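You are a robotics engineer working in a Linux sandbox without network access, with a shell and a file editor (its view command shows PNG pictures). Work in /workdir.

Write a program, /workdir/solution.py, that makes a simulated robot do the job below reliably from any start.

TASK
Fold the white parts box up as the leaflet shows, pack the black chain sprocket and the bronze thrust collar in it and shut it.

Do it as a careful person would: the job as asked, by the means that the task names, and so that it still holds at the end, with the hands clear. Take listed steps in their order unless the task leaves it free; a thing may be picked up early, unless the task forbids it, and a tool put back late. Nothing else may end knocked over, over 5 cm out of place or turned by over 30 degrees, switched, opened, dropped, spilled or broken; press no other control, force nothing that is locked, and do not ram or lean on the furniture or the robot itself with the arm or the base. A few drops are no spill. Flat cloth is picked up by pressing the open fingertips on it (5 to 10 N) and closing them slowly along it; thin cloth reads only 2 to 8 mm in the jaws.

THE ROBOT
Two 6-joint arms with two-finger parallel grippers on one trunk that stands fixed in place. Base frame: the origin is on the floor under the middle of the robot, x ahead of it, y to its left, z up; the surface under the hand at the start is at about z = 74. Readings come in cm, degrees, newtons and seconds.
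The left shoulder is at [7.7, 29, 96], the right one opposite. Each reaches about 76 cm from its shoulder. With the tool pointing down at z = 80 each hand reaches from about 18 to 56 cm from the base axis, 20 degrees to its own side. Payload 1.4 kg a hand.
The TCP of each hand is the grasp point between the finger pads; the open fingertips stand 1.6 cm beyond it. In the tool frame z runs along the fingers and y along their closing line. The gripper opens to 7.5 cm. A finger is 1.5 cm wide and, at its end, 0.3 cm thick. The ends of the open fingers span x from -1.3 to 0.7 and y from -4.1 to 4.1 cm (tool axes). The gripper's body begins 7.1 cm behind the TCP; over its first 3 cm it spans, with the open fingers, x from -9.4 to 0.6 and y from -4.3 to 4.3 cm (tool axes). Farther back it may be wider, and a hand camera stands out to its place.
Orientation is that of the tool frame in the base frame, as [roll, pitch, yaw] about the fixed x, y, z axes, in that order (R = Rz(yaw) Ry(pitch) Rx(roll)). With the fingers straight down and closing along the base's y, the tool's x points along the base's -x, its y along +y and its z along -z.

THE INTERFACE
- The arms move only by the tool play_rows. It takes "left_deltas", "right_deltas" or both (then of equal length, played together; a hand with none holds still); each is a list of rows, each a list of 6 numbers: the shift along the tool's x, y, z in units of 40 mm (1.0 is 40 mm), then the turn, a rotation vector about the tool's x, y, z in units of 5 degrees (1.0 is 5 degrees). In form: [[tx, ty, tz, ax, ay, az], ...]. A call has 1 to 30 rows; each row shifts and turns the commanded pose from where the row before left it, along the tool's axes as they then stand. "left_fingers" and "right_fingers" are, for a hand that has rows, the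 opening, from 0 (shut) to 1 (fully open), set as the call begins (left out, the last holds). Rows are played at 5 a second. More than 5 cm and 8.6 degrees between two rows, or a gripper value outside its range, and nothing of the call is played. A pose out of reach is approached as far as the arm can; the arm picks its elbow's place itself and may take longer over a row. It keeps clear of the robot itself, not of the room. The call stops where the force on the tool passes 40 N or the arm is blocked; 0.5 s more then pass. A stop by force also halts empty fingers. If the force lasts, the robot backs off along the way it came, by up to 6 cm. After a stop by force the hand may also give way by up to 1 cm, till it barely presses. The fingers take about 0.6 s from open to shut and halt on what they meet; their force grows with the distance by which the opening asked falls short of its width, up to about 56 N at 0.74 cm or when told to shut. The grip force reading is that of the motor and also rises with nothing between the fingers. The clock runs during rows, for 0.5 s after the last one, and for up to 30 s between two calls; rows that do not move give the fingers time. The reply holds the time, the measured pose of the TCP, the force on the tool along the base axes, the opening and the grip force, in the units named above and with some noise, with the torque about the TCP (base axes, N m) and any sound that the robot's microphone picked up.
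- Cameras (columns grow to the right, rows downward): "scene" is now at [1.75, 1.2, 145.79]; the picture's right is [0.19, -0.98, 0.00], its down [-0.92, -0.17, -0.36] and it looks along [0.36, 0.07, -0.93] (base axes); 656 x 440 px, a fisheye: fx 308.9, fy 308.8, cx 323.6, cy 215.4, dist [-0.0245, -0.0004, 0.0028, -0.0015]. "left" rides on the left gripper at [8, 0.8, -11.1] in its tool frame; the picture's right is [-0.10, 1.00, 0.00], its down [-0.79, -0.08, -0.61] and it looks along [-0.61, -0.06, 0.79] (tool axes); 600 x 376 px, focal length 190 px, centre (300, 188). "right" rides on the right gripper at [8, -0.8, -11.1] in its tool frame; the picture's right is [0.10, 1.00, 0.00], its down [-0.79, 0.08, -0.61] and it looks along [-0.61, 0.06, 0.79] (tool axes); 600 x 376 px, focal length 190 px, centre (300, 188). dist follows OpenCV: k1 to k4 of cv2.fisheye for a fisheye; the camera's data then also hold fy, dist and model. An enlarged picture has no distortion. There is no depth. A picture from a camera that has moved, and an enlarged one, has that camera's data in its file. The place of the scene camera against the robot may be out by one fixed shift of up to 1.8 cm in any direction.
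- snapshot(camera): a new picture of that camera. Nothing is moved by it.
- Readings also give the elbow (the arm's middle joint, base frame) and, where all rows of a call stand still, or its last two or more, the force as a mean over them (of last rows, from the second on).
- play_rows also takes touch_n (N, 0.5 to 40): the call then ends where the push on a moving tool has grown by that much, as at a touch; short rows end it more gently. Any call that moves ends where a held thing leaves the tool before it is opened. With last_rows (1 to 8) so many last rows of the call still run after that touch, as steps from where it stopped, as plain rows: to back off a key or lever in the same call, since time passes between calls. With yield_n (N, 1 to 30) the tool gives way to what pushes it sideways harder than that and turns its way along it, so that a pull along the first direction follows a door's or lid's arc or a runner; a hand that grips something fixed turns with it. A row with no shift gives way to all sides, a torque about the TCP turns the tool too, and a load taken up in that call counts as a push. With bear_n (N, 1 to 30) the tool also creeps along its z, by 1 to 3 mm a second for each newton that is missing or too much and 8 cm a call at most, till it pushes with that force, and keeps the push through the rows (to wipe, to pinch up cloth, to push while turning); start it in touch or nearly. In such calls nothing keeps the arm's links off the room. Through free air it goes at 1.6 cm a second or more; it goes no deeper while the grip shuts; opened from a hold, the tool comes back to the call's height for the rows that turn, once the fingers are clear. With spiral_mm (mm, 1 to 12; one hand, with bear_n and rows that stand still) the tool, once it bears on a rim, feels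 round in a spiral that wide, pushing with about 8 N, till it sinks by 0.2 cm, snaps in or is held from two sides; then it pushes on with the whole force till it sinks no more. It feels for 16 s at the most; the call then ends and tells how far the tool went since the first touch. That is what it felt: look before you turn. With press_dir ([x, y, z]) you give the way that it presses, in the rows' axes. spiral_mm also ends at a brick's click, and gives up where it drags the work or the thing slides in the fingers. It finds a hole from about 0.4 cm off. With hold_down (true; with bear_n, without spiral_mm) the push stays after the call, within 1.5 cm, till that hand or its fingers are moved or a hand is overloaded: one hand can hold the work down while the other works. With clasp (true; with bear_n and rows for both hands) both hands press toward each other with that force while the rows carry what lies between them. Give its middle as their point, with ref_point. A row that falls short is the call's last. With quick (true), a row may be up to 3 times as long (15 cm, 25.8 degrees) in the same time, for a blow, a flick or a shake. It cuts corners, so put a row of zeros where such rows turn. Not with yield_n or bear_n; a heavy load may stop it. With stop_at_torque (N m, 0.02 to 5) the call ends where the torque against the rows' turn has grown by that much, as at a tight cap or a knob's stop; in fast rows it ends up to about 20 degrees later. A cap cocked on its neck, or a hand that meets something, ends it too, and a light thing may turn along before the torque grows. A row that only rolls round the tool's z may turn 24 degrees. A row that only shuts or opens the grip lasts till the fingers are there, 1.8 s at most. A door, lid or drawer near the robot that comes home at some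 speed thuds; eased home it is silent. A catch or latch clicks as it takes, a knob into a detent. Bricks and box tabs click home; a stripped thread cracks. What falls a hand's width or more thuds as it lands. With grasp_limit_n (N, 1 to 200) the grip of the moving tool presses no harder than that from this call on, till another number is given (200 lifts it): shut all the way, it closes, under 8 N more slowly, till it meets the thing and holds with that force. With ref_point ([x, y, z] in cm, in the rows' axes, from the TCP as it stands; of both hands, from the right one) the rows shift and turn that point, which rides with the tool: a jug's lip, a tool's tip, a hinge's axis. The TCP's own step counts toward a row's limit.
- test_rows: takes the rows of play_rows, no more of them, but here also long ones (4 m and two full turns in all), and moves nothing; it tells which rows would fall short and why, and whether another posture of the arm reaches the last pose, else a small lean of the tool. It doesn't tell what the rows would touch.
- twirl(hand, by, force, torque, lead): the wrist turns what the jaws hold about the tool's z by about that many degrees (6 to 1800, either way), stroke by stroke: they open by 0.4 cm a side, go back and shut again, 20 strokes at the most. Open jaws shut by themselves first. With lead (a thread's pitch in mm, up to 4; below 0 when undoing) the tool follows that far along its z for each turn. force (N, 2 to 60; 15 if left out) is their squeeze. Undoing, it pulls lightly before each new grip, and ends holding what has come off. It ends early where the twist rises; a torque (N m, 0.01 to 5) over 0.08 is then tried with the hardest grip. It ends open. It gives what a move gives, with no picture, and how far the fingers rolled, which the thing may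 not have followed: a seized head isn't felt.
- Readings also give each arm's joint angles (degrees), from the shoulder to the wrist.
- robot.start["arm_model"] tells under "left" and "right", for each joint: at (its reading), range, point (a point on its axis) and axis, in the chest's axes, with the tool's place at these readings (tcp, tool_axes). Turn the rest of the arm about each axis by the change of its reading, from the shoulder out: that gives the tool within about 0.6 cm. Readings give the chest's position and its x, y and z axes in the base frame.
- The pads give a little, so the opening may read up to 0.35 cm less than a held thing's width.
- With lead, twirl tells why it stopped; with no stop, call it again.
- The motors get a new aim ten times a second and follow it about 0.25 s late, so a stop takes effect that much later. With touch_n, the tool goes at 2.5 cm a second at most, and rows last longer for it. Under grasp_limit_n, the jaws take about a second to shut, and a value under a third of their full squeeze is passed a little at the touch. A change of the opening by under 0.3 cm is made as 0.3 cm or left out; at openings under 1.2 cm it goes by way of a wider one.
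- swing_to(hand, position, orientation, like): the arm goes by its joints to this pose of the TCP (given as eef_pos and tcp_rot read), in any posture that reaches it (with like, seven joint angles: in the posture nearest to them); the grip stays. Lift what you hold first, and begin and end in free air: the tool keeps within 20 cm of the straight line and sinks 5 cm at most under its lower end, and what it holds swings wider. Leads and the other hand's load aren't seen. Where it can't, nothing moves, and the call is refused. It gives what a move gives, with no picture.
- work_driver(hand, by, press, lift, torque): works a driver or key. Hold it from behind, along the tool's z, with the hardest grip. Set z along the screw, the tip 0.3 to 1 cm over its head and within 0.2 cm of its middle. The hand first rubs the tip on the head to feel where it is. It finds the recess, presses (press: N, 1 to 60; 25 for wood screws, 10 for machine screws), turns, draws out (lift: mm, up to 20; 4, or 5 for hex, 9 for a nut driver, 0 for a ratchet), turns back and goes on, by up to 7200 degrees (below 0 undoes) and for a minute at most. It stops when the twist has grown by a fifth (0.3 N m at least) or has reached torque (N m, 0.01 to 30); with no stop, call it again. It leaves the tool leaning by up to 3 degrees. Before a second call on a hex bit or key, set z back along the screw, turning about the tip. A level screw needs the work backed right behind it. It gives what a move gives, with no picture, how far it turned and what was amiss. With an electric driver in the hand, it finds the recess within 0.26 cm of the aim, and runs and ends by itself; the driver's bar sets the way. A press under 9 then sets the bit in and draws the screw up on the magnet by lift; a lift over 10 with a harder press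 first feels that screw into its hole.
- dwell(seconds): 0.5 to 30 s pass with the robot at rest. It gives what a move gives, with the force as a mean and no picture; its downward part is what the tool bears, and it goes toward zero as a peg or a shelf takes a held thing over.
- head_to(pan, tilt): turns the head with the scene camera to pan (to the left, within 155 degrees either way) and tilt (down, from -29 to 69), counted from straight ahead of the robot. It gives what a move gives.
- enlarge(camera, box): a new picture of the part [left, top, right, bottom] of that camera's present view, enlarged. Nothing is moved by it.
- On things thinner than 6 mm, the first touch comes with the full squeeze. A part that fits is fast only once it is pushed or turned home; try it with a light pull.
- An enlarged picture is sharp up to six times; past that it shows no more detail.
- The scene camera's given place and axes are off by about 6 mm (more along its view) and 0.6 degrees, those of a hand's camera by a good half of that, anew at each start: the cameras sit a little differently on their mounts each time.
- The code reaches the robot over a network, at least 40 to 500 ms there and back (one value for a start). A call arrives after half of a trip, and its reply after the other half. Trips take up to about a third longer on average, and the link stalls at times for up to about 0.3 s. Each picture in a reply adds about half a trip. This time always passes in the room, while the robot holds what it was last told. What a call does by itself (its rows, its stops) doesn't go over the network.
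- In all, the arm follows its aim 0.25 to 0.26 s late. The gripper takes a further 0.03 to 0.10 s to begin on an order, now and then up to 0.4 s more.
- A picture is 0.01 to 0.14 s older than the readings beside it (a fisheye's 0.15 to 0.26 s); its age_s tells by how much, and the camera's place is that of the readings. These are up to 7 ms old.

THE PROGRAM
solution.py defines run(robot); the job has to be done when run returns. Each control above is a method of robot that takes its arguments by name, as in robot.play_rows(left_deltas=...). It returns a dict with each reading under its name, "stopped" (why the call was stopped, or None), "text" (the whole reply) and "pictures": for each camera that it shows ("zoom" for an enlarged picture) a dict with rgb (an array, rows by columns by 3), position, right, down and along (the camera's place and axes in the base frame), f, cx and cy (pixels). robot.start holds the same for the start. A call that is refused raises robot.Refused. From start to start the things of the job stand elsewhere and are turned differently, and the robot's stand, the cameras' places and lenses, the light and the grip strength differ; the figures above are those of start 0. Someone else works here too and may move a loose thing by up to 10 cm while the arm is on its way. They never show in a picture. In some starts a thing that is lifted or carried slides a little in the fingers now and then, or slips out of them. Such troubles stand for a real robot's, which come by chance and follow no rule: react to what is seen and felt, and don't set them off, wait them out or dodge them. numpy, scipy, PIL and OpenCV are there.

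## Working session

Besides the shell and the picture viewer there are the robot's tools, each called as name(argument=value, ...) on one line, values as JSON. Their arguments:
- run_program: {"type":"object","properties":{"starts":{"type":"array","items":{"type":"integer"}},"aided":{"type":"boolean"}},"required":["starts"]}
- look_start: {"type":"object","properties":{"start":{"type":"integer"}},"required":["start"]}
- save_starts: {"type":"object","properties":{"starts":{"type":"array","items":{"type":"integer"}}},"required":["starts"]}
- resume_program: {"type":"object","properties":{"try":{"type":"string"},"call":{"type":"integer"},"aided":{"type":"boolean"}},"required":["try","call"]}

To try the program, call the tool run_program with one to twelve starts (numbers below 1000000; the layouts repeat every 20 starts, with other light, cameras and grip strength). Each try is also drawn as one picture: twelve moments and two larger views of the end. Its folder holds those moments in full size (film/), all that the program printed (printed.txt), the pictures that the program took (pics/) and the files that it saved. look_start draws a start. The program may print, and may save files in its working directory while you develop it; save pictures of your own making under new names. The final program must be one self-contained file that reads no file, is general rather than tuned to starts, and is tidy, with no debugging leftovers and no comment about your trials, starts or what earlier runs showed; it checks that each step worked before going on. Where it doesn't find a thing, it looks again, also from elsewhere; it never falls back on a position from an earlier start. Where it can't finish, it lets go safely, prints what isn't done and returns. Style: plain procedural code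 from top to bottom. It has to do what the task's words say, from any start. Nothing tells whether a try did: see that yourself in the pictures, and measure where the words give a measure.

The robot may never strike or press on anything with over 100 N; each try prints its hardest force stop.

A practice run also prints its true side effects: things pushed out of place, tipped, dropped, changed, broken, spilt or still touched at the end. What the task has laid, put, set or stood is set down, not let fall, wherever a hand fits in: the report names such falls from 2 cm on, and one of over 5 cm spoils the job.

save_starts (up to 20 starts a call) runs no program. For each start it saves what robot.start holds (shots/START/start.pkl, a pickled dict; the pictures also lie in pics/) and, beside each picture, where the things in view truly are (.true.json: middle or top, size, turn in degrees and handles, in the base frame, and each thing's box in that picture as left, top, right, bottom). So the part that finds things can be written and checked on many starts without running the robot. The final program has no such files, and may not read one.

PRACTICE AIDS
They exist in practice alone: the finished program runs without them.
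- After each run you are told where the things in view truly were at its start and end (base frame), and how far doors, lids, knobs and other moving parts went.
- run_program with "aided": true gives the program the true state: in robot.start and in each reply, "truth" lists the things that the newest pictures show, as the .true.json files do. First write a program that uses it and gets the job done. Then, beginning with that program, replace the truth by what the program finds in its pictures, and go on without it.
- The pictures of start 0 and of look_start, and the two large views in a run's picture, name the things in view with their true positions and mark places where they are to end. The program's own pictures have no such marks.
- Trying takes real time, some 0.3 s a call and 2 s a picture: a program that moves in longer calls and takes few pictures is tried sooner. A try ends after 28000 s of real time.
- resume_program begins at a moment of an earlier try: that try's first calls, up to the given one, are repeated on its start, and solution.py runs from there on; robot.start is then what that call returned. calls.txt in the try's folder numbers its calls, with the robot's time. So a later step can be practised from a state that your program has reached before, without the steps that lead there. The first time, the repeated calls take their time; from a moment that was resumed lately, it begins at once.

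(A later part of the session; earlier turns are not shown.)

```bash
cd /workdir; ls; ls runs | tail -5; wc -l src/* solution.py; cat tmp/run_lid.py; tail -30 solution.py
```

```text
b.sh
ck.py
dev
dry.py
mont.py
pics
runs
shots
solution.py
src
src_038
src_039
src_041
src_042
start0
tmp
tr.sh
trace.txt
042_start18
043_start18
044_start18
045_start18
046_start18
   134 src/a_arm.py
   100 src/b_box.py
   168 src/c_motion.py
   284 src/d_vision.py
   137 src/e_plan.py
   138 src/f_look.py
   141 src/g_fold.py
   186 src/h_two.py
   118 src/k_pack.py
   153 src/l_lid.py
    13 src/m_steps.py
    34 src/n_main.py
  1732 solution.py
  3338 total
def run(robot):
    def body():
        restore(robot,pick(robot)); S.x[3:17]=true_x()[3:17]; S.doubt={}; do_steps(10,99)
    finish(body)
    finally: savelog()
def resync(robot, blob, call):
    restore(robot, blob); CALLS[0] = call; S.next_steps=[]
    read(robot.start)
    for arm in S.arms.values():
        p, R = forward(arm, arm.q)[2:]
        swing(arm, inverse(arm, p + [0, 0, 1], R))
    S.robot.snapshot(camera='scene'); read(S.robot.dwell(seconds=0.5)); S.x[:17] = true_x()[:17]
def do_steps(first=0,last=99):
    steps=list_steps()
    try:
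        for k,(do,ways,*goal) in enumerate(steps):
            if first<=k<last:
                S.next_steps=[step[1] for step in steps[k+1:] if step[1]]; _=0
                if RETRY: attempt(do,ways,*goal)
                else: do(ways,*goal)
                S.next_steps=[]; checkpoint(str(k+1))
    finally: savelog()

def finish(body):
    try: body()
    except Failed as e: print('FAILED',e)
    say('end',True); print('real',round(time.time()-T0))
T0=time.time()
BLOBS={823.4: b'eJztfQk4ldvbNxkjDSgUkTJVSmUoaj0ihDSQDA0ybLYyxUaGTIWwzUQaJM1EIqKsTWYRlShFKTMpJDR+rLV1ztHZ7/ne9/2m/3f9n3NdZ2utvZ691rqfe637/t2/ez1+rPGGzkzoOhYnTWU1d7Z3iUN/2ZGsKXFUNoqHE8kljjrHwNbeyY603dye5OJkbkmKi42T0cdfJJs7WMWRWaisLrY2DnHUBQ6u9k4eq8wsHZ1Jq+xd7Si25s7O5h5xVHYXS3M7c+eJllQ29J2JT6vJ20+WzLBeHxdyMjhOP05al4XKvDFu+/btOj8nLvQ/XSZKnIU6J+7nR1pc0MT3qKwW5i6kODI3dZaZM8nS0cGF4uxqSZm4GXk2lcPBCv9qbJwuU2CcOrNFHL43sy5LYBx57l9/j8z/+6+FqAvinxNUxZ+A/mmsGjdRTWWzs3U47BJHXkQWmfwFsujU/Vkn/iERoi72U84o5OjAT0LEfK1ir7WyamV99l0O5Q2qahKib6+fEcF3YbUgTU4eD5lPndNY/75Jdd4jAo+Ozd3Z1oXyN/dnwfcXfJHo7cd9fl5RuXdDvt8jVxpp+RXd0QtyRei+7Ha29raUv+seu+6MIHSDg9WBmWkyN1iLfK9ZupdJcaquSlwjyhw7RhuUviTyzINJdcM5/Yuar1OIT0P90WqOf9TTP4mp+tS3BRt8mjlV6e2KptqjjjAf+bs+TPyDL0RdzrH0w3V3w6e0nZFrXV+uu0Irei8zGvTiG3Gy5dnMgjsjRKGlDFeC4TiR+txZovbaEA3dkcPRieRg62ATp6U6l2uTU2oTF5XVmmTHaKomfkfQGl2fiaTTk1cV/TMf34/VheTwd42nOmnrPhY7uqGBdjZiayir1nVausjSbSznvxEhdUJNa2Z/Jjzfvjzd5DlOUHiCw3XZh/FNWcxt7f+Dexb/ZB7ZdPwpzW+eyxap6FM0Ob0tC/n7vxGaLwxXSN0eIQRlt+z+umScWJSraFabTx84m7Wj84TiMR4mE4MLPxHmVs62ExodQmWxM7dh0LeJx0JuoZRADG2+H61c7sBhyd7TNG1jp+VcpTG04C1dOoJGpwgTvojbtddi6eKPRn1zneids60NeWIe2fGyQJ5JdiBz4Qebrrb4wSYLMX6kpylc0Z8VjizDWNWuSo49Ef74k9hrk+LqaqOsyvm0btfDDRtUO+W94z4lYVUjy+HO1Iu8TppfQNcysjzjzsidFJgfmTSvaE7V7nwWL13aeJVCWMhFrF9klf/bikVWY/x0naelVIWe7iWAFJxl7ttIqFhUd5yp/kGc8oMBzfJ9RA/ZX2rYbJzI3lQo4RHXhiRI1tZSXYznm6zD+BHDmsNGlxCn6p8fMfIuxl0yULtzpjGnl/h0L+rNqbgGoi7bt7Z5zk+iNejnTHWOfsKWS9v6SOY4sT43YJHTWnqXjBnfL3OTGk+0WS+ReTbmu9XuRqKcHHLhWv0PwijJ/bbsjj6CwzBLLH7POPEi34NT7D79fmb/NdUhW4eQbRjry2xTvRtu7D7ElL7wPx/iGzOPIKbrC9arKALriyuV28XcmmRGJiG10eWkclHMLexIZiQrG1Lcn/VmnSp9Q7BydLWgTOgWlZVia0+aWP5C7q2bvKisNs62Tn/atLWIfCSmpCml1JoajiuV+ejfqL4CmgW1a8xMTDPIPGc+rdRQnbWP487RHnFV7sCE2cckuItyXVXfWbCNE3Nn30gOtftM7GtplFQ5/5U4eVpKgjXHgXaYadM95Tf7aSv8woV01P2IhUJj7dxlY0SW8/C6NNFxYqr9k0vaB5PMRgmDJyfb8jXGCVILZ3505x/115RmefonDRPKAnazb3eFE4s5nLetZ7pA22RYkPc2KIC4e6Pom+6LKFqIs/eX8QvXCYOP6ndufjxC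a7Bta6klVdH2/qhbIqvaSLt1gTclqf8NkbThteL+t040rfecjrwj2wiqZxLlmfJWGl+DVxPlVDAh/Hx2HG/9aVo3NfiOqZ8j8bw25nRepicttTvCc2RPCnFv75YD7t63iVCdkYLPlWFE5NtouXeUq0SCbxszt2knUVZk1vY20oQYpmgZLj2xl3hk/2RbTI0xjSzRc17/whvaamvvjCG5x8RBFt92nw0zVC0XtjaZrfEi4upM9rAme9OWgGWbD9zYQxR0Pei7+IabZhyuPntecgswPplzz/j1JyjzIzzesGMdbezTZ497yfI0Af19b0TUJQm8y1g6uv2dOHUVgpBAK42YmGgbKIeSFFKJ8KzE/oMrJAiObZelwi5o0uhPhN/0zxdXh7VFLq0k2jYcvP/iOBON9tXn3A91FmKqvm+cuMvKsphhe1kPV6fARp3f6i8c6VZqgVy0vBcBpV+P8hK796w91gsW0awD76Yd2vEFJKn8OEWLeAQ97vTsMh9tgyVPelLPL5ahnaclG5kyD8LLIyTZ3k98xDXZ74asu1NhgGx1jMCaHuB4rHY+64dccMXVesbV/Xy0hbPSRJvYpYnm8KsvFWYo0JI79LwUO0QJk7rtzr0qzMQnk5rqstRZtDDzgWtSw5tpyVurz9wcWEozytb4cthcmubLrsHJ/eIjFDvb17o3mo14/jC4fMbpAbB1rrwL9DpCPDK+wKn0ZhNxdcaO2tY5krQWwdSPe8KbYEH+G9Jb2w74iO/Iy+w+TsKDWN1M3SpCG35DzVPc8wbMWuwq/HkvF+0z8ErWVVaktece2fWweDlxTFDole4xOYJ2C8vn0b1qLVLlJaK62nRxp4bq1Lz/du012r3cP3UQ1PEPZSTukKN9TZ0pzlH2AUzVu/i83M3LsY7GqP0LRQle7sXiv93fznZpn5qLHG2ALz7AMfk73Da21cemk4MQHgiKOTPkBBYdDf2WlloMawpt9nzawkSTU4ly7H0rQbR5PVV10hGhibvwEO6yM2iDyt3+Ylva4M4Oo8e2Ah3QOX9FhId7KhjmFXrt83MeQd3yLDREUIHY00TJ2e+qRjvCWcJGGpMhZga93PGWykE7kD32SFZPivYsO/E5m6kO7VI578ZVihK06sgCTQE3VWLgIBv7huu90HeTpOlto1GwuIwlIFOzBl5OCIvWWeNEUG/C1qYwS2KdVdC8LLXFxIaEGMXoE++htO6crJW3WqGvv0M6h+AK4tn+R58V7RcR/pZ1FkHbuuFG35gKwbm8tETi3fLw1Yq09A0P9StSFGlroOtazXJZ2ipdrD/GtVg+O2e2PG5NYfulH9M/57Y3fe2fXwXOekb7bGqrg59+zG7vFnkIp+rvdn/5qh57ETJqryn+eO9aowdgermbnHlju00lZDqd2Zf9NgfuOeR2OkmoGFindq3IFL8I0y6NVo84xYFHcoMsF1QeA/cBStujnz3An+PD6UVKleBH9DfLZIXzsNQ0XWz0NRXor3NwbmS9Bjtq3FgHNvpDrjZb1+oriTDf7cnKAK9ngE+Icn2m7Dv47sgX95vbHoPMdNGdB3PTwBw1nZLdqt2wbzD8luSjn7BhjWS6vWcnHLIqajw7kAPlvn2yCua6BPnE6yhqX++DN8ayToZNKdCWKVzrwj0Rwq9c4tjMd3NppscPZ52LHwMiHXl3nN5mwsurI+bNbzgBB9j6V5X7tIAvy1bvvCpbAbx1DVX416SD5Mxuh325V0CAsEYkrC8G/cdG1q6oSACj8fZq+78OTc3nb1fcZ3azxG2GDPXq39f/W9e/5fWvdf1bXv93r/pr2H67KI/tg9WdeP+hV/tN/xxPHQ53v7WEUK5wLLtzcikN7mY51Mn25Nd+NGe8nIljERfD/c3qrgOLn2P7b/vXUH6GGndAMRzT6XpzKdYCjPGSfrDy+sPctVe6d7BS4fHoysbeMlfoOufrnvZLUSCRNY69lHIFHvcMupb84zG4cLP0ZcCaBLjRSe62cFQMMF2X1b7M7wjYsNBVr3+5Lbiqsd32wOdssGCXwtLVl6vAnVjxkl3Kb2DNbHGXKOFngOdQ1IyU1jqwMpD8OVksCy4i+LVz532DUeUQiGa0Qi+pTV17mL/BCKvnnl9Gz8E6w6iEfdplE/vTdfMlcXaQvCMlhnvrPOLLlxld+WeHwFFdh6rv1zvArq6zVwQ2n4MyJXYpM2EQtO/tXJZ0tARsFaXtUwnbAapD2rtbgmjwXUKa+hGYC19LPeFP66GAkOQ6G7NXzSDeUtInyjQYaktg+/rgHGy/hftj+4DRPK+myyej7pDhza/LCVF/cfbB5LFf37+1JjFj/QFOhnb5dfvrYuEab357DlSGJPh7dW7AvnzH3VW3jsKGBa5uG7KOA/eXJTWueh5w9WOZ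D7GuB0BTmm/9HquzYFR3xFsoLgfwzrfaJJF4FTwVsTSZeyIczl18fEk31Q582h7iq/DYAWaGSwyP/zCBtkbb/fL33gAvWQIH5h0pBnO89i/dcrcWUi+us1vBXQmW6M3VXlxZAnwKbjtladiDlZ63dRbNYaYd/h7LviuZiXZAKOLEC+kB+LDBpbxtgAb1388fuRdVCuIsonterL4J2RqvuArHMxHJETFbO3sew6qQgsAL14vA1Yz7zY0cAXD52xc/fV5aw0a+jQN2fXeAfb4Fdz63Ijjt6hoitCAPtK993xO8KAesWBHHdmlLA/AtCdyyPuQUmLlWR2uzQyQ8zOqL/J/yCmxfG375i/3225Wij/VHnS4fzurTrSni8r/Ww2T/xvT9S2cxtMs3a394ZhbbC6aXf3zwWb5p+S6wL0gyOEvAHX6PajBaIuAPiOHRMX4hEhz5lC99VU8LfAmcuzD3pgfYVp5/Jdo5Afjm5PCYPAgCLy6u8t8edgQmnQrt15ynDfKel1LFNxpBef2ft4XAOmg26OMfvD8QxNiydGgciYW7fjQqxwqmALUDOS9BUDyU4k817C+KBh+exDsrFDjCLV5ni5OPVMPU1K/mhQ3pYBmoWfNGLhv6VtxbLXHJEYyXvTt8mhwBqFmb9EvVt0DNFuWfx+bRoEknV42IRDFs5Ss07Ry5DPjm7mq5rLED6s8p3LnkxHpwy3JnfzTJDeSZRe6WWm8AY6wvjikm2gAziY/nxEjmoHr/N1L6uC34vKL/u+OlZBhp5dR/Z9zlt/n6r17/3r/+917BdPzA1hP7pzb3/mP/J24M7z+acnh9S/ir/vgJvtzNYzYiznB/Sr59YM8c6Z7f7j/2gb9ZQeQW+GHtuXS913G493Uk94qz4WBcpWFpYwAZvqrVSW4qcgIlgVefOfNEg4QEvaBTx1NBFtVdkZqRCOef63/oyeQJ/EQuPFZ11Yefj73PF6TaQhdbau/w3YPwyasMvTviZ8Eqm2IP0eEKmBTmkO9n8Bws4lYPf72kHua+Dvt2VP8WeDSqyWvinAZs/apVudcMwr3MiXOaLd6Ak4Y0U+4lD6C5oszNlccvAHGywcfmniwwGnX9uOSWA0CysfaHR8c4PN41NPfMhg9wvsYm3fOb86FqaGvS5ngPkNdOK9SLdQJN757McF11GQ6qPmJKJAGweuYSkRaiBqzybn9+nVoC2I6PL0s2zYLORz0pBuHFQNx1u5/xPXmG69t/9/q3fv1rXf+W17/W9W95/feur0cxfu0oj/HRFOG/4G+/Xd9zsf8zchjb19bT7LdH2X/Zf367iPLmC2mxi36T1+p65tV5YokgwmRLqGe/OZi97N6wfvVWCNXfvzj9ygU0fW7iblaZB85bzwmvX+AHu1w8f/ZUnQPX41nX2ibchY0GYcWZm4LggKjJSu57HvCgwkGX1Dg9WHH01FOBYk247v1OqXtxaVD4YIOu/ooH4KhUbi3HnIdQ30jAqr+yBnDMdc+08iuGHKc1BbpungIdmTlLeh+NgIDhMS4bzp/QMP+O+cqD70C7K/u9L88K4WWhimEd5QLYcVhqxvjWq5D98NZvot/a4Ibc9dsEHtLgjXeFZ78+roH8l9JVNi72A8cH5QRUeG0AzTOcqyE2GYofq7X0PBICEwxqwkO0z4BrCT3RgV9TQKOd06zZUi9BEaku3f/qB3jma7H3IOfF/2X23n/2+rd+/Wtd/5bX/9y1ix6fe2uP4z9aUvT4AoNrViHGd2SqMH5Qd2EU+adT9Xrc85F9zaj92mt4fZtevqDmrjfVrR3MUAu4sX9lJjBV5R6K6EiBAxmPPh00uAVpq72HKZ0l4EeonhosfgbSv1a7BoPPID3fVEV2FhPRwRV+865RHdzh98mP+30RsHx/fFWYfya8+WJMWuiII3hyodalbHE5PMOuxJtHboHGHHqLo3t6gOLGaqttGQ2wvIrWIM56A0aodBOHWs6B9dbBJvNlxgH3xwdUinEDeNBy1objTCMI4JJVy9wVC5jXnym9p1kAs5+8lG64Eg7Is8I+XsnmpZ0StWN9vV2EVm+QcPps9HkgLt3ZWW19EvQDoR+iLMHgop2R/qkJP6D4c4bSrXBtoNkW9iDNKBiu/TozZSzmOHwhE/mVvy8BWl0tl+3IjAN8Q9cTlfVN4YNPOH4qzxKH4nNNJBz/YTTPN5Z8QPjb2rtOCN8pOyaF8IOpeh9Rb+T/MGqv+QzvP9PLcz39kXxGF5zQGR16B840DTUvOt0JAxuCCFvz5+Ce+rvwK6l+QGMJjFz6Ig3Gb1XIvDPOTXzdX9pb7vgKigblyG1+eQ+kly4/ct4mBZ55YXqeMl4FzQ7LcbbHuUCuBMX3dwIL4JaMQ69u78kADt94IziC78KszqWuy7pT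QWa5lFvGxijYlLy+0c01CeYN74+ImEGDdfPt53qUPAa5oe6Sxyz8YGVm/wLltCiwKznwKbHIC8TcVpT7GeULSqXdifkLeInOoJb4XYLPwOqLLrsK9d/CDOEl9/btDQFVF17dfBrrASkqkfrE7FxIni+X2WqqCmoE0hUkE/YAyql9g8yrdoEfHZbu16L54OaRsCuua7xgtsV9WbHTRnCVEY5vr76F46eXDuL4HKN59irF+KgKcEP42w6hZwjfmapX74lC/imj9ls+5iP7YHo5rORC+vP9CZZPWV3xz0uDA6B4bbRpheg7GO/PrrWzIgyoDqzbTbIsAfY+9vl9pay09ZR9pkEJn0DUSMsppVF2mhvP2NBTuWyQ2Wr89RysAbebWXxlP0WDV51tyQlXH4Bh6S+BcxJz4JtxsSt7pIvBigq4PPZCOuS3jQrVWBkJxOa7s6WaRgKp0HXuIl8rAKeIVdu9igboxn5q4MCDk8DEUtvDNyUWFl50btkoHAh9Pi2XGZT2h8daOgvssoRoDlUlD+uyuuGS4K9yciI9IFhPmxp5IgZWuKcUb2MJBEe6RPv0DIvBa7vDV4/nboW0xht8q6iWcL+T9tP0gf3QzbvPf56RGuQ+f7F6S14gIG8eArbD5oCUhfkHcuMrYifj28IkHD9lNM99uy4j/FqSuxzho92vxhD+NlW/7NYLhB8wav98JbbfppdX9uD1TaUC60/vCiyfmzafxY0XtQPuFd98Kx0vw2XrpD3f2D6E4kZZlW+W/gC3+aQVPoSx0bTvRbTcZOUlVFZCl/7UB/BN4Vel8Xn18P4ha5c0+xy4jtPlxHeJC1BleaGSuvV5MJJQecnozUV4nVwequipDKUCPsobzjkNF8YGVwkMWkPKqeeP5LbagSGTB7MWadUBMz5291Nnc2D2Pq701aVUIBJYJ2Vy2BZYzfq61GbUH0htz5/1TOEnaNaWyeFeVAcevDU2E71YD+t2dn+/9SMU3HItq8s1swfnRvMjW+wvQR/HMuLRzqXASFQmKqdGGFhpVqRfvzcf6MRf0dyxUxMqsDPtzczbA88E9YeKvVaBfWXfET/ELQvzDzbPHUPxbUbzrOdQgeILdRnSCL/OL8H46FS9qTbGdxi1F9bIRvb19HLlLXj/2fjiLVrfPiznQPqTdRTLZzE/a0Gp71NQxHu/Z83tJ4D5htrMa0vGwf2krU7jinOI23rLVmj9GARPH5fynx+uAYaPeTOXvS+CUlm7kkXyILiic7XiItkbpr0CnrFJx+G4bFlxhWUMaBs4tlT+nB88XtHhudLCETDt0BrkKEmAzzZ53C144AgzMuN3jPXdhnn5sZFcCjng8c+tb43TjsA+3npDv1dkGMTl4f2k3gbynReJ2/mxCh6eZR8mKNMD2Z/6f7/ffQeGPuTMd6DpwswNPJSwwT0wikNxn0VCDGi/dqzOBg4VLuj9fPnNAQ3o0pn3cNxqM1SLbe1VUjOAF1rYxVtWGoEZD6p+2o8uAJuZehF/RwdgfsixjZh/wGieF5zA8R+JLX4ovtCxHuPXU/VlczD+xqi9IWU28n+mlwe6Y/tA8FMh2n/S3+H17ecKrD9+zFg+yxJm7RZMHwFx2ctrszVHwUUVT3tZlaXE2cXFXdynWqDT4dZqm4KnwLi28szznFy4T8TA+EtYOxD6viD/64wK+KLeUopv33W46EeZtdCJm0DsQMfHS6u8gYCD/CWfy8Fw2QbyijV1ryAlyj/0DncbVNvEa6y44hn4JC6+UDH9Prg27P6AKy8eBPZ8U8mMTQBMioRFYetB0MtscqmwnIf41AO3nji7lEbVEYAOXiNgNPlKue6r6/CVhrXf9U0OcKdD1c5l0XXgQJSk64+DM6FNYOHnfklLeFFE42vBsBm8KWhtncp1BIYfZaKCYAoYvEhJ8JBTAjpBmF/1pBDzd4rYXRE/hNE8b+yIQvE5m03DKP5T6X8XxRem6mN2aCN8lFF7LQL7p9PL749g+61ZB9sHO0Lx/vPzCF7fytKx/lxMx/Kp8Z+5e3eQPrHOmsM1TW8J8fFpU6v7UQEas1CDgz9PB6g4NWB0S2E27dCpovehLi/gBzZOz4JkV9B3QP+gSGQkWMp1rIp/4ylwSS2TCPKKh6lVz+Q83PKgt5mlb/z2PniyfVC+8f5T+KVE0vH17W6wUpTnWqh3K1Tu4F6h8vkSqOw33x5AXAJfaGuq9oVfAlI23if3cg5AAet5Fd+95Gi3yy+frfBiJX64Xb+dp5QKtb6sjmFrvgaoD1i3JOZ3APc3vEnR28zgayvTwJHDQfB1KzX2yxl/aFZAfPTnC4ORz81yDg+lgEINyfdXDY6Cby4XEf8tK+sx4ldZyX1E/B369PlN/9w5gOOnywOsUXwOluH4z1T9i3Rv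hF8zag/vsCD8YHq5zn1sX9dwYvvN0RjbBz7ceP+5F4fXt7ebsP6AZCwfpwDehYdeHyQ4OChc73L74Wqz4AgjY36iLdtMGyR0Qj/ha8y3c0WI1St81ng9uAV3CXht/HwTwpVsu+XnWyTDtzvmz17PXA/gvmyF+3fqwY85cj9PsNZCTrFo2smJeakWzQ2Vd/oEffxPvTFeMQQCH7DLMollw9Kam5DcFAB6PsS0CwulQWXH5T0kDR7aIsWz4ney2+Fu9ZjNfCQ2YuOa8PJP7mXQrcT3+z69HNh/hSgTvFsDiqo3zn/gKg5ayYEiUZqhwE9rPOv44AmQ2zXrwU7pM6DhFss9pbgkeP6knTS5SgeeeYL5iWJqsxD/rVbsC+JXMdKHp+twfHthog2Knz6NXo3ic1P1bIatKL7AqH1p9kmE70wvz+PH/s/P+mxkX2/txfZbbQG2D4ZJeP+hPi5C61t3CdYfrwgXJJ+nR5Ul1r7cQ1xuufFTyKQGmIsGP1n9ioXm2XOlc+v1fBBxVazs8fMyuHJFl1msUiQwWOjboeMXCF0TCx/qkG5AZdfMxE/nMqDAwksW+l2lUEJUd/uyCT28aT30/eXVbtB88Lb88luN8NXbJb6Hb1wB6g83jMkcuAiYRF6sU3A6AzIVuRMf6YgQfs/uUw7fYKG57StNvsj+AWqw+nFpP4kCI4J54muD3eDZEU732oU5sNI97vuQ8WbQ3rog2ddND9jOVhH9yK4JVAxnXta/vBlu9+0Lc8h1h0Eendd2pxpDsVPfEH/UdKwL8ROXZmP+GyN9EH2A+QdxZidQfDt0D46fTtW3C19E8R9G7V3mY/xtenlACPZP3WKw/5MwMIrs67Tl2H77UYvtg9YjeP8Z2YDXN31zrD+fL2H5xK8y02uDT4Dqw96ofauuwIE2RS7KiVKQO2tAWuTxMbiM9Rb3bWM/uDbq8weHSCNoVyi4c0PnxDzu3Z53Z240MH1RcMOzPhYqhtO8mdZlQ/kEdaakw9mw21d4Bv+z22BcxvLWyboj0NDtYXKukx7YuVvSUeWSHVR/J8blvqMY+s6RuRq1rQRell6dud+3EsTz9b5zGgqCPjIXgheHUuCjHas9WY5FAb4PF7lk6gY2abefnEmMbAUD9t6DtFp1sPUr8zcjigkIY77byctlCvfI7XWZkTYX8t+vQvxeJzYTxB9134/5iYzmWXFGJuKHqMoEIv6BbnAJim9P1V9N7ELxOUbt2TaaI3x0evnAVYwfMNP9U9132P8pe4Dta/EmbL9dg9g+iKTvP6eP4/XtySKsP5tzsHy+H6qPuiDaAHJT2JS7g0MgZa5huPqXnTCy9ZygpIAlcORgrfry1Af6VcfdVH/jDc4UPP8ZKegL7lbvT5pPvg7qEw4XKh1IAIJhm3vCf2bBQM67zpEBV8ANlpIzG9c7Qn7p7QqRRodg3OOWoe+XD0NNrfjx9UrXwI0n6wMDvT6AQffR5KCbRXAt5/WNhtkm4PTO2LIW0UNwxkkbrTlOqfBO7fFwm/jFwHiXOWnbeg0woHCPFh6vCkb29Kp+NNcCN2dH31Heaw6LeU9VpgUpwU7eSsS/9uFXQ/zezUaYP8poniUOuCP+zokvSxA/pMUc8w+m6meoRKL4KaP2d+TCEH49vfw4ZRjhO/tcMH6wvBT7pwd2Yv9nzk1sXwcKYPutYiu2D6b2H2L/Vby+tWD9MdzFjuQzo3RPhXJPO/AoTTjCYeYCIu/sr1zYaQjCL667cfUhBUqUUBQj3K3AhggzzRwmG7C88ZLbdslQsGwp57dwjyMgTSwtjmp1Bj6J4XHPCgoEDc0Bssr5+2HjRZ7P7/PVof68QeESaWlose1U1s+WcuhBrFfsqG8C7LHD6y1+3oT7Y87uELSTgh7FsvNz/U2hZsycT8fvHoOVJncNEtRebgJj1JD3QAU801NcOnOJItg+R/2yl5AOuKpQtGDF4m0wWfdjb78aG1x1BPPjW2dh/rWo/CHE72U0z5RdmF+VvxPzd46J+SJ+yFR9WxKObzNq//Etji9ML89NwPhbcizGd/Tp+AH7B2fkn+5/dRn5P7FLBJB9vebuPGS/CT33RfbBQDnef4JP4PXNoxnrT0dcLJJPoFZdrCv3c7CvQOiZ5kIqSJRepWyRlQDTt8n075Lwgfy7BJeXcdeDRp0lwQ8WvgSjx/kXNy+sgwditT7x9rDRmC3q9TgsnkDOfbImLQnlsNBEv1l2bjKwWDo/NljkIlQR79nyMp6PZm77om9vHT9hU8e9P2D45YT/9tByu8cpcKKv5UnRoB+wi3281n/kIsyKNrSLub0FvmGP4H2XrQ+0gz1VJOfsAimCla7qVyhgSx8pWf6sCnAbNwk+sGIf2DMP5y946WB+/CYHzL9mNM8W+zD/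7cboCcSvqrqA+TtT9ZGBmH/AqP1SOxz/mV5OpuOjifdsEf6WKoDxHfmw+wg/IClg//TjFyvk/0RvNEb2NbXIB9lvMd3dyD44lY/3H8fsFLS+5WtqI/15Pm8hks9s7U8BnoYfwbfepVc8/b/AsrrsNTdCe0HmiqaIN8Qd0JO+KfvbrgbY8sFartOoAraQuKWuSX2Dx2MFFIyKx6Gxa9rYiNU9aLDLc8Mt9UygtMPnun9JPKzgG9+0hX85wT24vUBrJy8RwtnCcfziJXD98ZjAzPAUePNhnsHi4DNwrbLGatjwAqy/XtJV6L0ePigRmU9i9QMXzEo3yBzzBLPs1+w7Le0JRJ47HbuyKhZW2g6bx9VtA5bROL/E/AXOX9Cbi/nxjOZZ7DTmJ0ruxPy3JvkmxK+aqr+ZjPkhjNo3rsHxuenlqqwYvz43Ng/howHNGH/rrK5A+M5LOn4gxVqJ/FOZtOPI/1nEsQ7Z17QNXsh+KyjoRPbBJjsutP/QzJej9c17AdYfw04snxtJ62spnziI2tzDRtf3fIEaX94wV0tXwleQ94Vv21twtFpu++4edmLVl8iObTXsBIWzvbSCiwYUSg9VXhGoBLNiIt5uTCuHEh6Ds0OHUsErJbU1+WlKNNWOpsyu0sU00U2J5+Q+vYX3K6xoMVuywbz4mZvWx1wHq0/oCI3c74KaBxc0UJq1wFeDUd2AhUlQeqP+/jcH4qHRN46i3XMuQvtms4Ic3XQgcrJq1/kSA3h1GOf/hM/G+SXvbHH+AhODa7sA5o8ORmJ+omcw5r9N1fMvxPwdRu3DD+D46fRyCj2+oNQjjvDrV9cwPsod14nwt6ZvGN8ZDG9G+EFGWAbyT5el8iH/58QtbF/H9Qkg+01rRQKyDxSEbND+o5iD1zf4EOvP47tYPtY3m74083wCI9vsVb12FYPq0NVS8U8fQ480h/CD5z/D0f6ZV9fafYVsFvsSZfOZibqZ8zQulNNgXdpz+aia4wDe2SHXlhgBX568ln+UQ5LwNFy0bqnoTEK8Tr1mkVs7iNWyNphJvgKLxTMv2LklwF6RytfVRs+A24U1efzVMvDU7aHNJ7MpICLg9g9vFifQ9MWp8tKjg5BysYUjZFMYNF5ddP3yNw1woBPnZwV44PyfwDScX8JIH0Lo/N4kA8wf/ciF+YlT9S+fY34Vo/YyvDi+Pb3cox3Hf7IMcXyB80cEwq/X1H5A+CjlUCfC3xzNMb7TFoLxg4UnsH9qCjOQ/9Ophe3r/uAmZL8tWWmB7IOMHXj/sSbw+iYxpw3pT/YuLB8gMrTKW+8d6L/PtDk6sAm0NDPVzDMag2eey7OVXhOiLThTnDd4pRF+T/CL8DZ7DiUOKcltVL8H2MLjdc9bV0yIy8XyaXwz2Kt+Q8Wg4T1gW6uU8pMnDYrFjOxP0zoA01nr3we+dIEZFk2NeovPAOZ5qamzONaCXVdcj9atJoNNGaQ1/SYW4Iuqx9IB/UPgXSRnVYpDKJTOSqj1ilaHz4xw/tzCezg/a+tmnP/DSB/YXDH/2vBqFuL3XhqKRfzRqfoPnFqI/8ao/WxrzD+YXi7ejONzz+4rofgP1ywcX4jd5o/w65BcDYSP7pbF+NvCtRjfCXoii/CDDV9TkX86KoP9H31zbF+PtWH7bZEGtg8O38b7z/wSvL69j8T6s6cQyyf3/uaDGud/gKQd/m9nlneB5IFtMlbXJWiBzf47O/uzoCV335DL2ia4WIu99bpyFsx4EjL0qqIT2gpsefl2rQztnm1doGCkOLHxHPeG+zuYaeJ22oMXWnNBrLrE49dCsaBgE3+vlekb2LXMYe9LQhskXvReLZ0aBLPH/HWG2Y5DQ6WSNbmsZ+Cy/t0VBvOiQD6PcpenjCmcaYPzG0drcP6c+Fecn8VonueqY358thfmX8tqYn7vVL23D+YnMmpPzcD8kOnl0e44flrGhuNzw8U4/iO3+hGKL3zYbYnw6xNnMD7KNDKE8LcL36MQvtOegvED4VnYP60XtEf+T+KR0a+T9vWpXGy/nb9pg+yDla14/zmfj9e3p01Yf2IPYvn05ucXd23YQwhcdg3w1VtOFIaIfHRzmEcLNcv9EFPzDlja3VRmv81LSwnNad9tPwiY1idI5PPtpN1tnzkS+4if4MkLnCt8kI+2PiTt/OHZT4B25LFxfrn7wMfxnbD9ghm0LO0h/bAUNfAD6iwR07gM/Ddq3wmZlwJ2yEfqPxkvABI7LZ5lzg6FaXf6Drcqe0C9EJx/ejkN5zfySeP8Ofr0+U3/nHD5UP5CzA/Mj99lh/nXU/Uz6fxRRu2P9GL+zvRyi1oc3wb0+GmTLI7P8fDg+A/MTsDxhTPzEH5teFcG4aP2YvkIf2urG0b4TrmSBsIPeH2wf0rblof8H7tw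bF/bH8D2m8EItg/kG/H+U9SE1zd7uv6Ep2H5yBJnN1OlrImlJrJLuFMFCEnOit3xPIsJ/uWXWt6ldcFrPBrhH7WWENWgb3XREmnivIDF0KF2Ydq79/LXWLUWEB5Ouslpy0ogH3Q6+ZPJA+jrskefHHsINndG7wwy3A1PF7EJ3+B+COIKLPblUMuBsWpZO9udNuB5Vpjs5/UMhshvelIdGwL563F+cLkPzj+VfIrzGxnNc4wMzi8xl8L5C2VqmB8/VR8tj/m9jNr338X8qunl5d8x/+CZlAeKbxuKJqD46ZlGNhSfM9fA8Z/1kji+MJg3B+HXLZfiET56ZwTjb920RQjf0RfKR/jBmzXcyD/Vccb+Dy0N29c5fp3IfsswwvbBsVS8/6Sl4vUtOgzrD8deLJ81RPGyk1omxLjo6yfmxs6QUL3O2Z7FSSvrMlKtnOMEhJWqW1leLKJl7Zh1Z9OiN/B888DmPVdGYYNIvmaF8FUQ8lo+TCfHEnI1a5O8bzXAJH+jp1fLbODcOr6gtctPwwV7C9xWssXC8m/FHGwbz0KJL1UO5tZ5gLyKpy1tpQ/oXIzzt/kFcX7w1lc4/5TRPOvsxPk/PI04v8QhAucvTNWHq2D+NaP23faY/za9PLV9JeKHaOli/kHYy60ovl2kMxPFTyuytFF8Lq8Ox3+Kq2eh+MLZEQ6EXwdJiiN89FMoxt8S6ooRvuNy9STCD2r3YP803Bz7P/J52L52/zAX2W+BdPuggQfvPzfo65s3XX9OG2P5PJ9Nmpfi9Ar0KDW1HLx6GR7rEJWdkfAQXApn+zR+oAdcU42IEFzWAhV0xknXDRuBvlU7dHc+Du3nPd9CXbgWxDJJVp97GAl4PaqCtjYKQVaJgu2xXiHg6ZwZuS5EIBDctyngWPMFAPSk/W91xMKujLpEgU4NOHYB59fvscT523VSOD+Y0Tyr0/OzSB9w/k/WWZxfMlV/wxrz4xm1z1uI+YnTyzO2YP5O61zMD+Gb5YL4Byne9Si+vQE8RvHT0A4cn6M6W6L4j+U+HF8QjVJG+LXh3iqEjzqU7ED424wSDoTvkA9h/IDDBfunusnY/2F/je3rnyRsvzlvw/YBK33/2SmO17d1dP3pWYflc92hxDtH/gVI5vLzq/pxGvakrLriYjKbGOaWhcYatZAqXGE3+PIpeMpJGjhlGA3Zkrba8pgdhfosRN/b6GIg1d9ceGPOYmBSaCy+0Wg/bA197+JMMYYR5iPNKvOPwlnis5uc+yyhWqLhtp59ZYXmEJ9/8KSTFeXXqwfj/G1G8/xZEufPsZvh/KzBQZz/M1XfZn8N5S8war9rP+aPTi8vCMH8KufjSoi/k9a1AvFDvq7F/IMObl8U3z5toIjip1Vja1F8jrwqCcV/KMLNKL5QsGgFwq931r5E+GiRp5HIJP4WIojxHVUnjB/comL/9LYF9n98QrB9vaEO22/8kdg++DEL7z/WC/H61v4W689zPiwfjZSb70QudgL5+VR3L+0S+Fxdf+h4UiGkqDF/8la7CwbrYwwyyozgwEupDQuCd4LkUostFu+Ow0uq5+ZIa84GtUHbj/Pu9QKHksWFjbPcgJeE0gM97yjg9W5k3nmmk9CTq9Z7b+cW+OjxWnQ+xeyACHT+QaxpNMqvZzTPDR9SUX5jc2Mqyp87Qi5F+VlT9abLHqH8Ekbtr4pqIH7v9PL6kkjEf1N1xPyqO3JtiL/DRylH/JDd+3/ETvIP7iYdQvHtfUW9KH76WuFr92R87mAlD4r/rN9+AsUXtn12Rfi15ZE5CB9t0OtC+JumNMZ3ch9h/GCjNfZP1aQNkP/D4q2B7OuEPGy/9TD3IvugWqgG7T/UNg60vj3hkUP6c+51EpLPfpYt717o1BAivipHrnPY0wJGX1se3lRAvL9+4nEUFKYNdJaAk93WBIvmmutMpgpEdzX7orWch0F6lwLgkXgMdMfXuUsuqQFh+S+ccqqagbhndei3j+0QZPfKtX2OgSsqg9D5IQaxxeh8imGSGDr/gNE8z1BhQvmnoRciUX7jUDoPyp+bqk+53Ivyfxi1HwhQQPzr6eUnPh9G/ETucWPEf5NM2Iv4Vac9+LIn+Tu8+mTED/lC0BD/oHvlbBTfTja5juKnCiGlKD63cCYviv+kJ2ih+ALn2CeFSfza2LUZ4aMHfTD+pjb2DOE7TgECCD8I6riG/NORRbXI/zHM4Ub29VNJS2S/yZzszZm0DzaExqD9J4xzM1rfDB6qI/0ZjcfycQlwC6wAj4lNp+rbs1vvE+d9lL0klpFpal+cWocvqRLHuoy2RR80pM0r7Gjt6qLAq1Jf098/LQPsh6lslcsegMUieWU53c+Afv+Vy1wWDTDzlv1YRrsdOA6PovNdtgfP5J08P+Tom2Po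fAomBlf3CzeUH3y+4xLKPw1xl0T5jVP1yQ/mo/wsRu2Dpe4ifvz08k4voYRJ/uiOvVGIn7hIcvOaSf5b+SFvxK8aOWOF+DslvpKIH/I24DziH2x/eRrFtyVn16H4abXlj4zJ+Nzp3GYU/9m2cAzFF9QfjOybxK9vD9UjfJRXNAnhb2NqKgjfoYrfQviB6RFe5J/200KQ/7OUtAbZ1zZyH5D9ViEyhuyDENMqtP9k8o4OT65vXX1Yf9yDsXzGkmIDnjIVE44Zid7LvY1ou5+yqznv30fsC1mu6tusRCvODyl5KGwB+1VCt2qevQjmb3v47j7lPOChkAxKrHLBXGljb+WiNFgjWDPmY+cCgFIUOn+Ha/ZZdL5LJVsROj+EkT7ctT+D8rc1PuL84LvfNqD806n63TX1KH+OUfunh3H+wvRy5RvdiN8rzKuP+KPMPE6In8hfJvRjkv+mHcmH+FUBppcRf+fT3RzEDzk4ehLxD8hGYSi+Pa8Lx0/J5VtRfI7Jx1h7Mv7TCCpRfKHSCuPX98MtET5639MS4W+X3/chfCfxyTaEH4wexf5peb4O8n/WOOcg+9om4i2y37qDLJF9YHTmLNp/yE+Oo/XN2B3rT2Aals+oimL8oyUziFLO3uUqzq1w9yf15NXzuwAf19JVi7/NBqcOrvoZkG8Kw7zTxfa/N4Svaksux/QehkldEi8oBWRwhGX/C95Ni2ChZy86H6l3UcetyfN3BjUOo/NdGM3z41JTlF//5RALk+9La6j74d32yfzgqfrEnmKU38ioffsVZZRfMr1cjnX8+yT/umpdH+L3ah5oRPzR8tjviJ94J+yxyyT/DfJ6+07yq3KG+BF/x3OGPeKHlNY4If7B+7nVKL4dGR+J4qePHzrzT8bnhsT7UPxHKgLHF7gXsCP8+oJSFsJHq8/2IvxtrpcQwnccNrth/KCaQP6p0Fw75P9EdLFpTNrXS/0JZL/ZxM1G9oHwa7z/GDzH6xtnPdafW1xYPsLDPQ1sYayEsiHc//rFbfiAFkM9zTtUuN1kNsusOXpweXVzVmCBFlySq8QdM2wMzcx69GwGD4KD0rSdomAB8O3G51cpUvD5SIPZfej8HUbznMTVhc4/GPiigvLrL7HvQPnbU/U5BU9R/imj9g1Lcf7P9HIPH8yP1xELR/xrJeXFiN8re/AO4o/GhSogfuLml5j/xq6M+VXzfNUQf6eAivkhod9XIf5BsScZxbdFnYaHJ+OnjTk4PhdjiOM/QtdwfKFbF+PXaksxPqq6EONvp+wxvjNcg/GDdZw6yD9NNsL+z/IF2L5+IIzttwV8csg+sFhojPafp7Er0Pp2VG8L0h9CsgTJp+Jb2yGjk8MgWE1+o4nfVpgfofLRIt4PuAtYUQpbvADMNyHRtKIBu4KSNlswFe7vWZCbYL8fUOnniz2in1+lKYHPR2I0zzLu+HyK6NX4/IOYAzi/fqo+MwTnBzNqD71xftb08ryFmSh/IVwW8+PzfDD/+kow5vfSLD0Rf1RcXRTxE/1UMP9trdF2xK9SHcD8Hd/wNMQPYRsKQPyDsKZXKL4tSsXxU+pHHJ+7mYvjP9fc1qL4Qt8NjF9zLcX4aKndIMLfVB/HIHynbRjjB77e1cg//XjvJfJ/lDTOIvuaMlcU2W9zI18j++CRoQfaf7rvCaL1TdvYBunP6AEsn+LKDx7sYlWA96f4XE+rNSBd/fGJevFlwOyB0EMlkgn8cpfEclfQDQTOuxOaYnECRHfj899OOODzxew18flVTAyuz8H4/BAnJ3w+RZsxPv9gqn4FF87fZtQ+Shfnz00vb3qM80s+Lr6B8hc2CGN+vLDvLMS/PrlhDPF7Q2Ixf1TIZj/iJ656dALx34YaZyJ+VZIR5u9ELCQhfoicCeYfFBwLR/HtpSk4frpOCcfnsk1w/EfoGI4v1Kdj/LqsBOOjlpUYf1tahfEd7lUYP5hZhP3TZeHY/yHfkEf29eF9P5H95mUTgeyDRU/k0f6jHDofrW8/FLH+jD3C8vmRcdCVVlwKmlkFez1Wn4d7lu7oflpyE5J4BL0sNe6AeQcSA1Ol1oISUXw+X6g/Pv+NOQ2fL8ZIH+wS8fkuG1bh80PmzMLnU0zVU4/h/HpG7V/G4vzG6eVKrTj/Z9cbU5RfslJwK8pfMKNkIn58QutdxL8WF8f83nVEJOKP8raNIX4id74c4r+t4sL8qlsKEPF3aP0KiB8Swov5B/atJSi+LcuK46cRw1koPrf2II7/FH3F8YUVuzF+fewhxkcj1TH+JiKG8Z3oexg/qLiF/VOdH6uR/5PuEYns6wqTKmS/5fBkIfsg73Mn2n82HrZE65vdIaw/TXT5lPbMXbPAuRzoN6ysnvsmHQa7bwtsCcwAH2edXkdl1gNkAp+f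mKSKz+d7tRCf/8ZIH8z48fk7NdL4fBdeKXx+yFT9O298/gGj9hL2OP90enkzN87Pqgi6iPJ/3ip0oPySFu+bKH+B7+FrxI/PHCch/nVShAbi9+6xw/xR4TMiiJ/4IwTz36r8BxG/aqevGuLv/CysQPwQ7jA5xD/geYjj2x5Dzih+eujkURSfc9bB8R+RXTi+ULgV49cjfRgfzbbC+BuPF8Z3RlZh/GBGRi3yT4Mv5iL/x49rO7KvM0YeIPutpt4c2Qcu5/H+I3sTr2/3xLH+KNHlk3HSSF119kfwYZ/5ZR3bsyAo3qExxyAKFNHPt7xBPz9xzAmfz8dIHzLP4fORCj7g83fMl+HzXabq093w+RSM2u+k5wdPLyel4vy5mhk4P2u1Js7/ORfxzRTllyziRPkLD49jfjxV3hzxr1VImN/rKNaN+KP3g/IQPzHqUQziv415Yn6Va5E14u/MfoD5IdQKzD8wMMbx7e9XcPx0XwuOzx2zNEfxn4VhOL5w7SvGr0O2YHxUYR/G3xZBjO98GqtF+MHLZbeQf5phmYj8n75F8si+rvJ+iew3TyZFZB9I5OP9x5O+vqnR9ee5OZaP8sbsuizwHpRnl3f8vGYFTejnjxoV4vMtv/3D+YlsJvj8qnoTfD6Sqddfz985s3jHf3h+yMjPv8/fLnmF8xsP2+L8uVvaOD+r+yrO/1lsWo3yS/JzXVD+wvmjmB//utUR8a9DBboQv3dAG/NHl0hhfiJlZATx31hmmCJ+lToz5u8o7sT8kKh2GuIfGLEnovj2ydYNKH5qVILjcy7qOP4jFYHjC7tvYvz6c4wVwkffiGH8TWt9N8J3LpwzQPjBm22PkH+6M8QA+T8qRZXIvs4ewfbbGB+2D+5nJ6D9x/RnIlrfYDTWn6scFUg+3iVhD67sGQb4CHiKsyuFjI56nuNOtqWQxJzMnSkuYhaOR/H5zw7m9qQ4ch2V3ZLkQHEmxe2Pk9ZS1UDHRK/TUhXHB+FrqepTayauWtLkOxs86d9ahc+M/uMP4iluR6KyeJi7x2mpWhUhSU2eP21HidNlonJZOzpSzCiOTmae+B76WO0m/ojFTV2p/BZ25paHxSzJ5rYOYi5Ozo6Wh0kUdEL8Y3Iz+QlqtjUbd7Bo01RP9XEJidyAvjB/qm9TfxDj+A8SuVFLlX68NblJl4n8fFo/OtGIJ/qxYNp8idk6uNhakeg9eU1lmRgGfbok6bMkzjRtNPTeyEz1Uoo+QZOdoE+OK3Xx9B9CZ3CL2dlaiblPvrYA/2A7feiALpIi8ambGvDRZ51j8sUadiSXiV7hrwrhsRctq0HSm/gqHibJnMpm7+g2+ZoONoqrs8PEJ6v5UVsX1Iyop4+C+IDflvDrMHASlc3J1s2REvfXjiyZmmv9IDx3VBYHx0nxG4lh8c90IbtSzCbfwoBb7qFP9q/7ulL5ps/BxOjpAx+mD1xtSuYSv2aZ/nvk3qlhkPsnv0qb6vivofz6JfIAupc6fpy1imZNzcyve3389WXyIKPeMpCYxeRzSzJ3pnf8C73jm6d+Y8aUNhlsoD+LXXRJqRXRp/zj1NgMsOxI5tMHR5zwbNPK4Pf61Z9fjaYGpzoljzm/nhBV+hc+aqnuwo8m48EJ/o0oxKztzJ3wsA6xME9MDX1k9NZF67Kn1JC+Tvwa2eZt9JlWWDftK7+N7J/FNjWTRWt+qesfYiNe4HEzHpnQ9JEhgbmb29nRhzbrj6Gp43VAi/ZLIr+G9p/u9hZVuqC+Tp+DiW77/ePTJvKbQEjW05eHQ3x/dF2TvhwVyUxfIX5JRWOYrksrflsZfhve1Khovy0H9OH9+j3p6QvB5PO2B//9nx3eX3XpkPCfhkfXXeLdb4/3r+G54Bqi/5d6jzNQJ1ocXZ1+6RVtmjptnVKzqqnh/VmddqOfqGU8vIV/v1b8sZUckvhdoVQlp566X0vF9GWA8So9pSy/3etPT53qngv/8NT9pixILH/q9so/ur2VriyqIr9EwqDb//w0/X6vv3R75T9M92+r16R6i01u1bjX6/70ING3R1W5bVNK0P/3Kv5rjmmMVHxKB1Tlfj0knX/owG6+f1hzf3tIbB0cSM5/XpqU/9TvWfTurv6lvNMV4Pev6Jfj7vy+n/zz2KZuJvfroRymrycTYzPO/4dV97exWTs7OlD+PDb139euP80jIwX4L8jkL+uS9X+8LrlSWW0cHa1+f1uGHif9hWAWa/78AjLvv3kBWYgaJwvTv8zF/F/+77/3S/9n+/z/x/WXMf3T9f/IDGCH1IVs7jz1vqJXmbrLRcvf019gx+Jobf03L6eZgd+4NJepdGXCwS/XaEU5ixu0LerxC21m0t+B9OudeOiX/DYX4Vty2JHMre1If7xljMo66YEyeCXa5Ev+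5P/pJX+zmJgoakxMuZsnBqSG+sBFNrezNnO3tZpwtCc68T9xF3XWTuuczfSXEpofJf3da/dYdFnw28Em7Y83L2vKCJb5T9f4pLwnFjxpCauKfjZJ1BHbefIDTfZhU4GOdymhy7w1bO7Tm78OLhvhDqVce/eMJiyrr/Z53gAx9d41tBJP7hO/JoXNyc78b18UNwO/smouvqG2Kv7cRH9loNOEjUayigtxtZi606GgyaX8H26z5S+3ORQ+0WTiFiRXPX/moLhV/wMvjtNa'}
def pick(robot): return BLOBS[min(BLOBS,key=lambda t:abs(t-robot.start['time_s']))]
def run(robot):
    def body():
        restore(robot,pick(robot)); S.x[3:17]=true_x()[3:17]; S.doubt={}; do_steps(10,99)
    finish(body)
```

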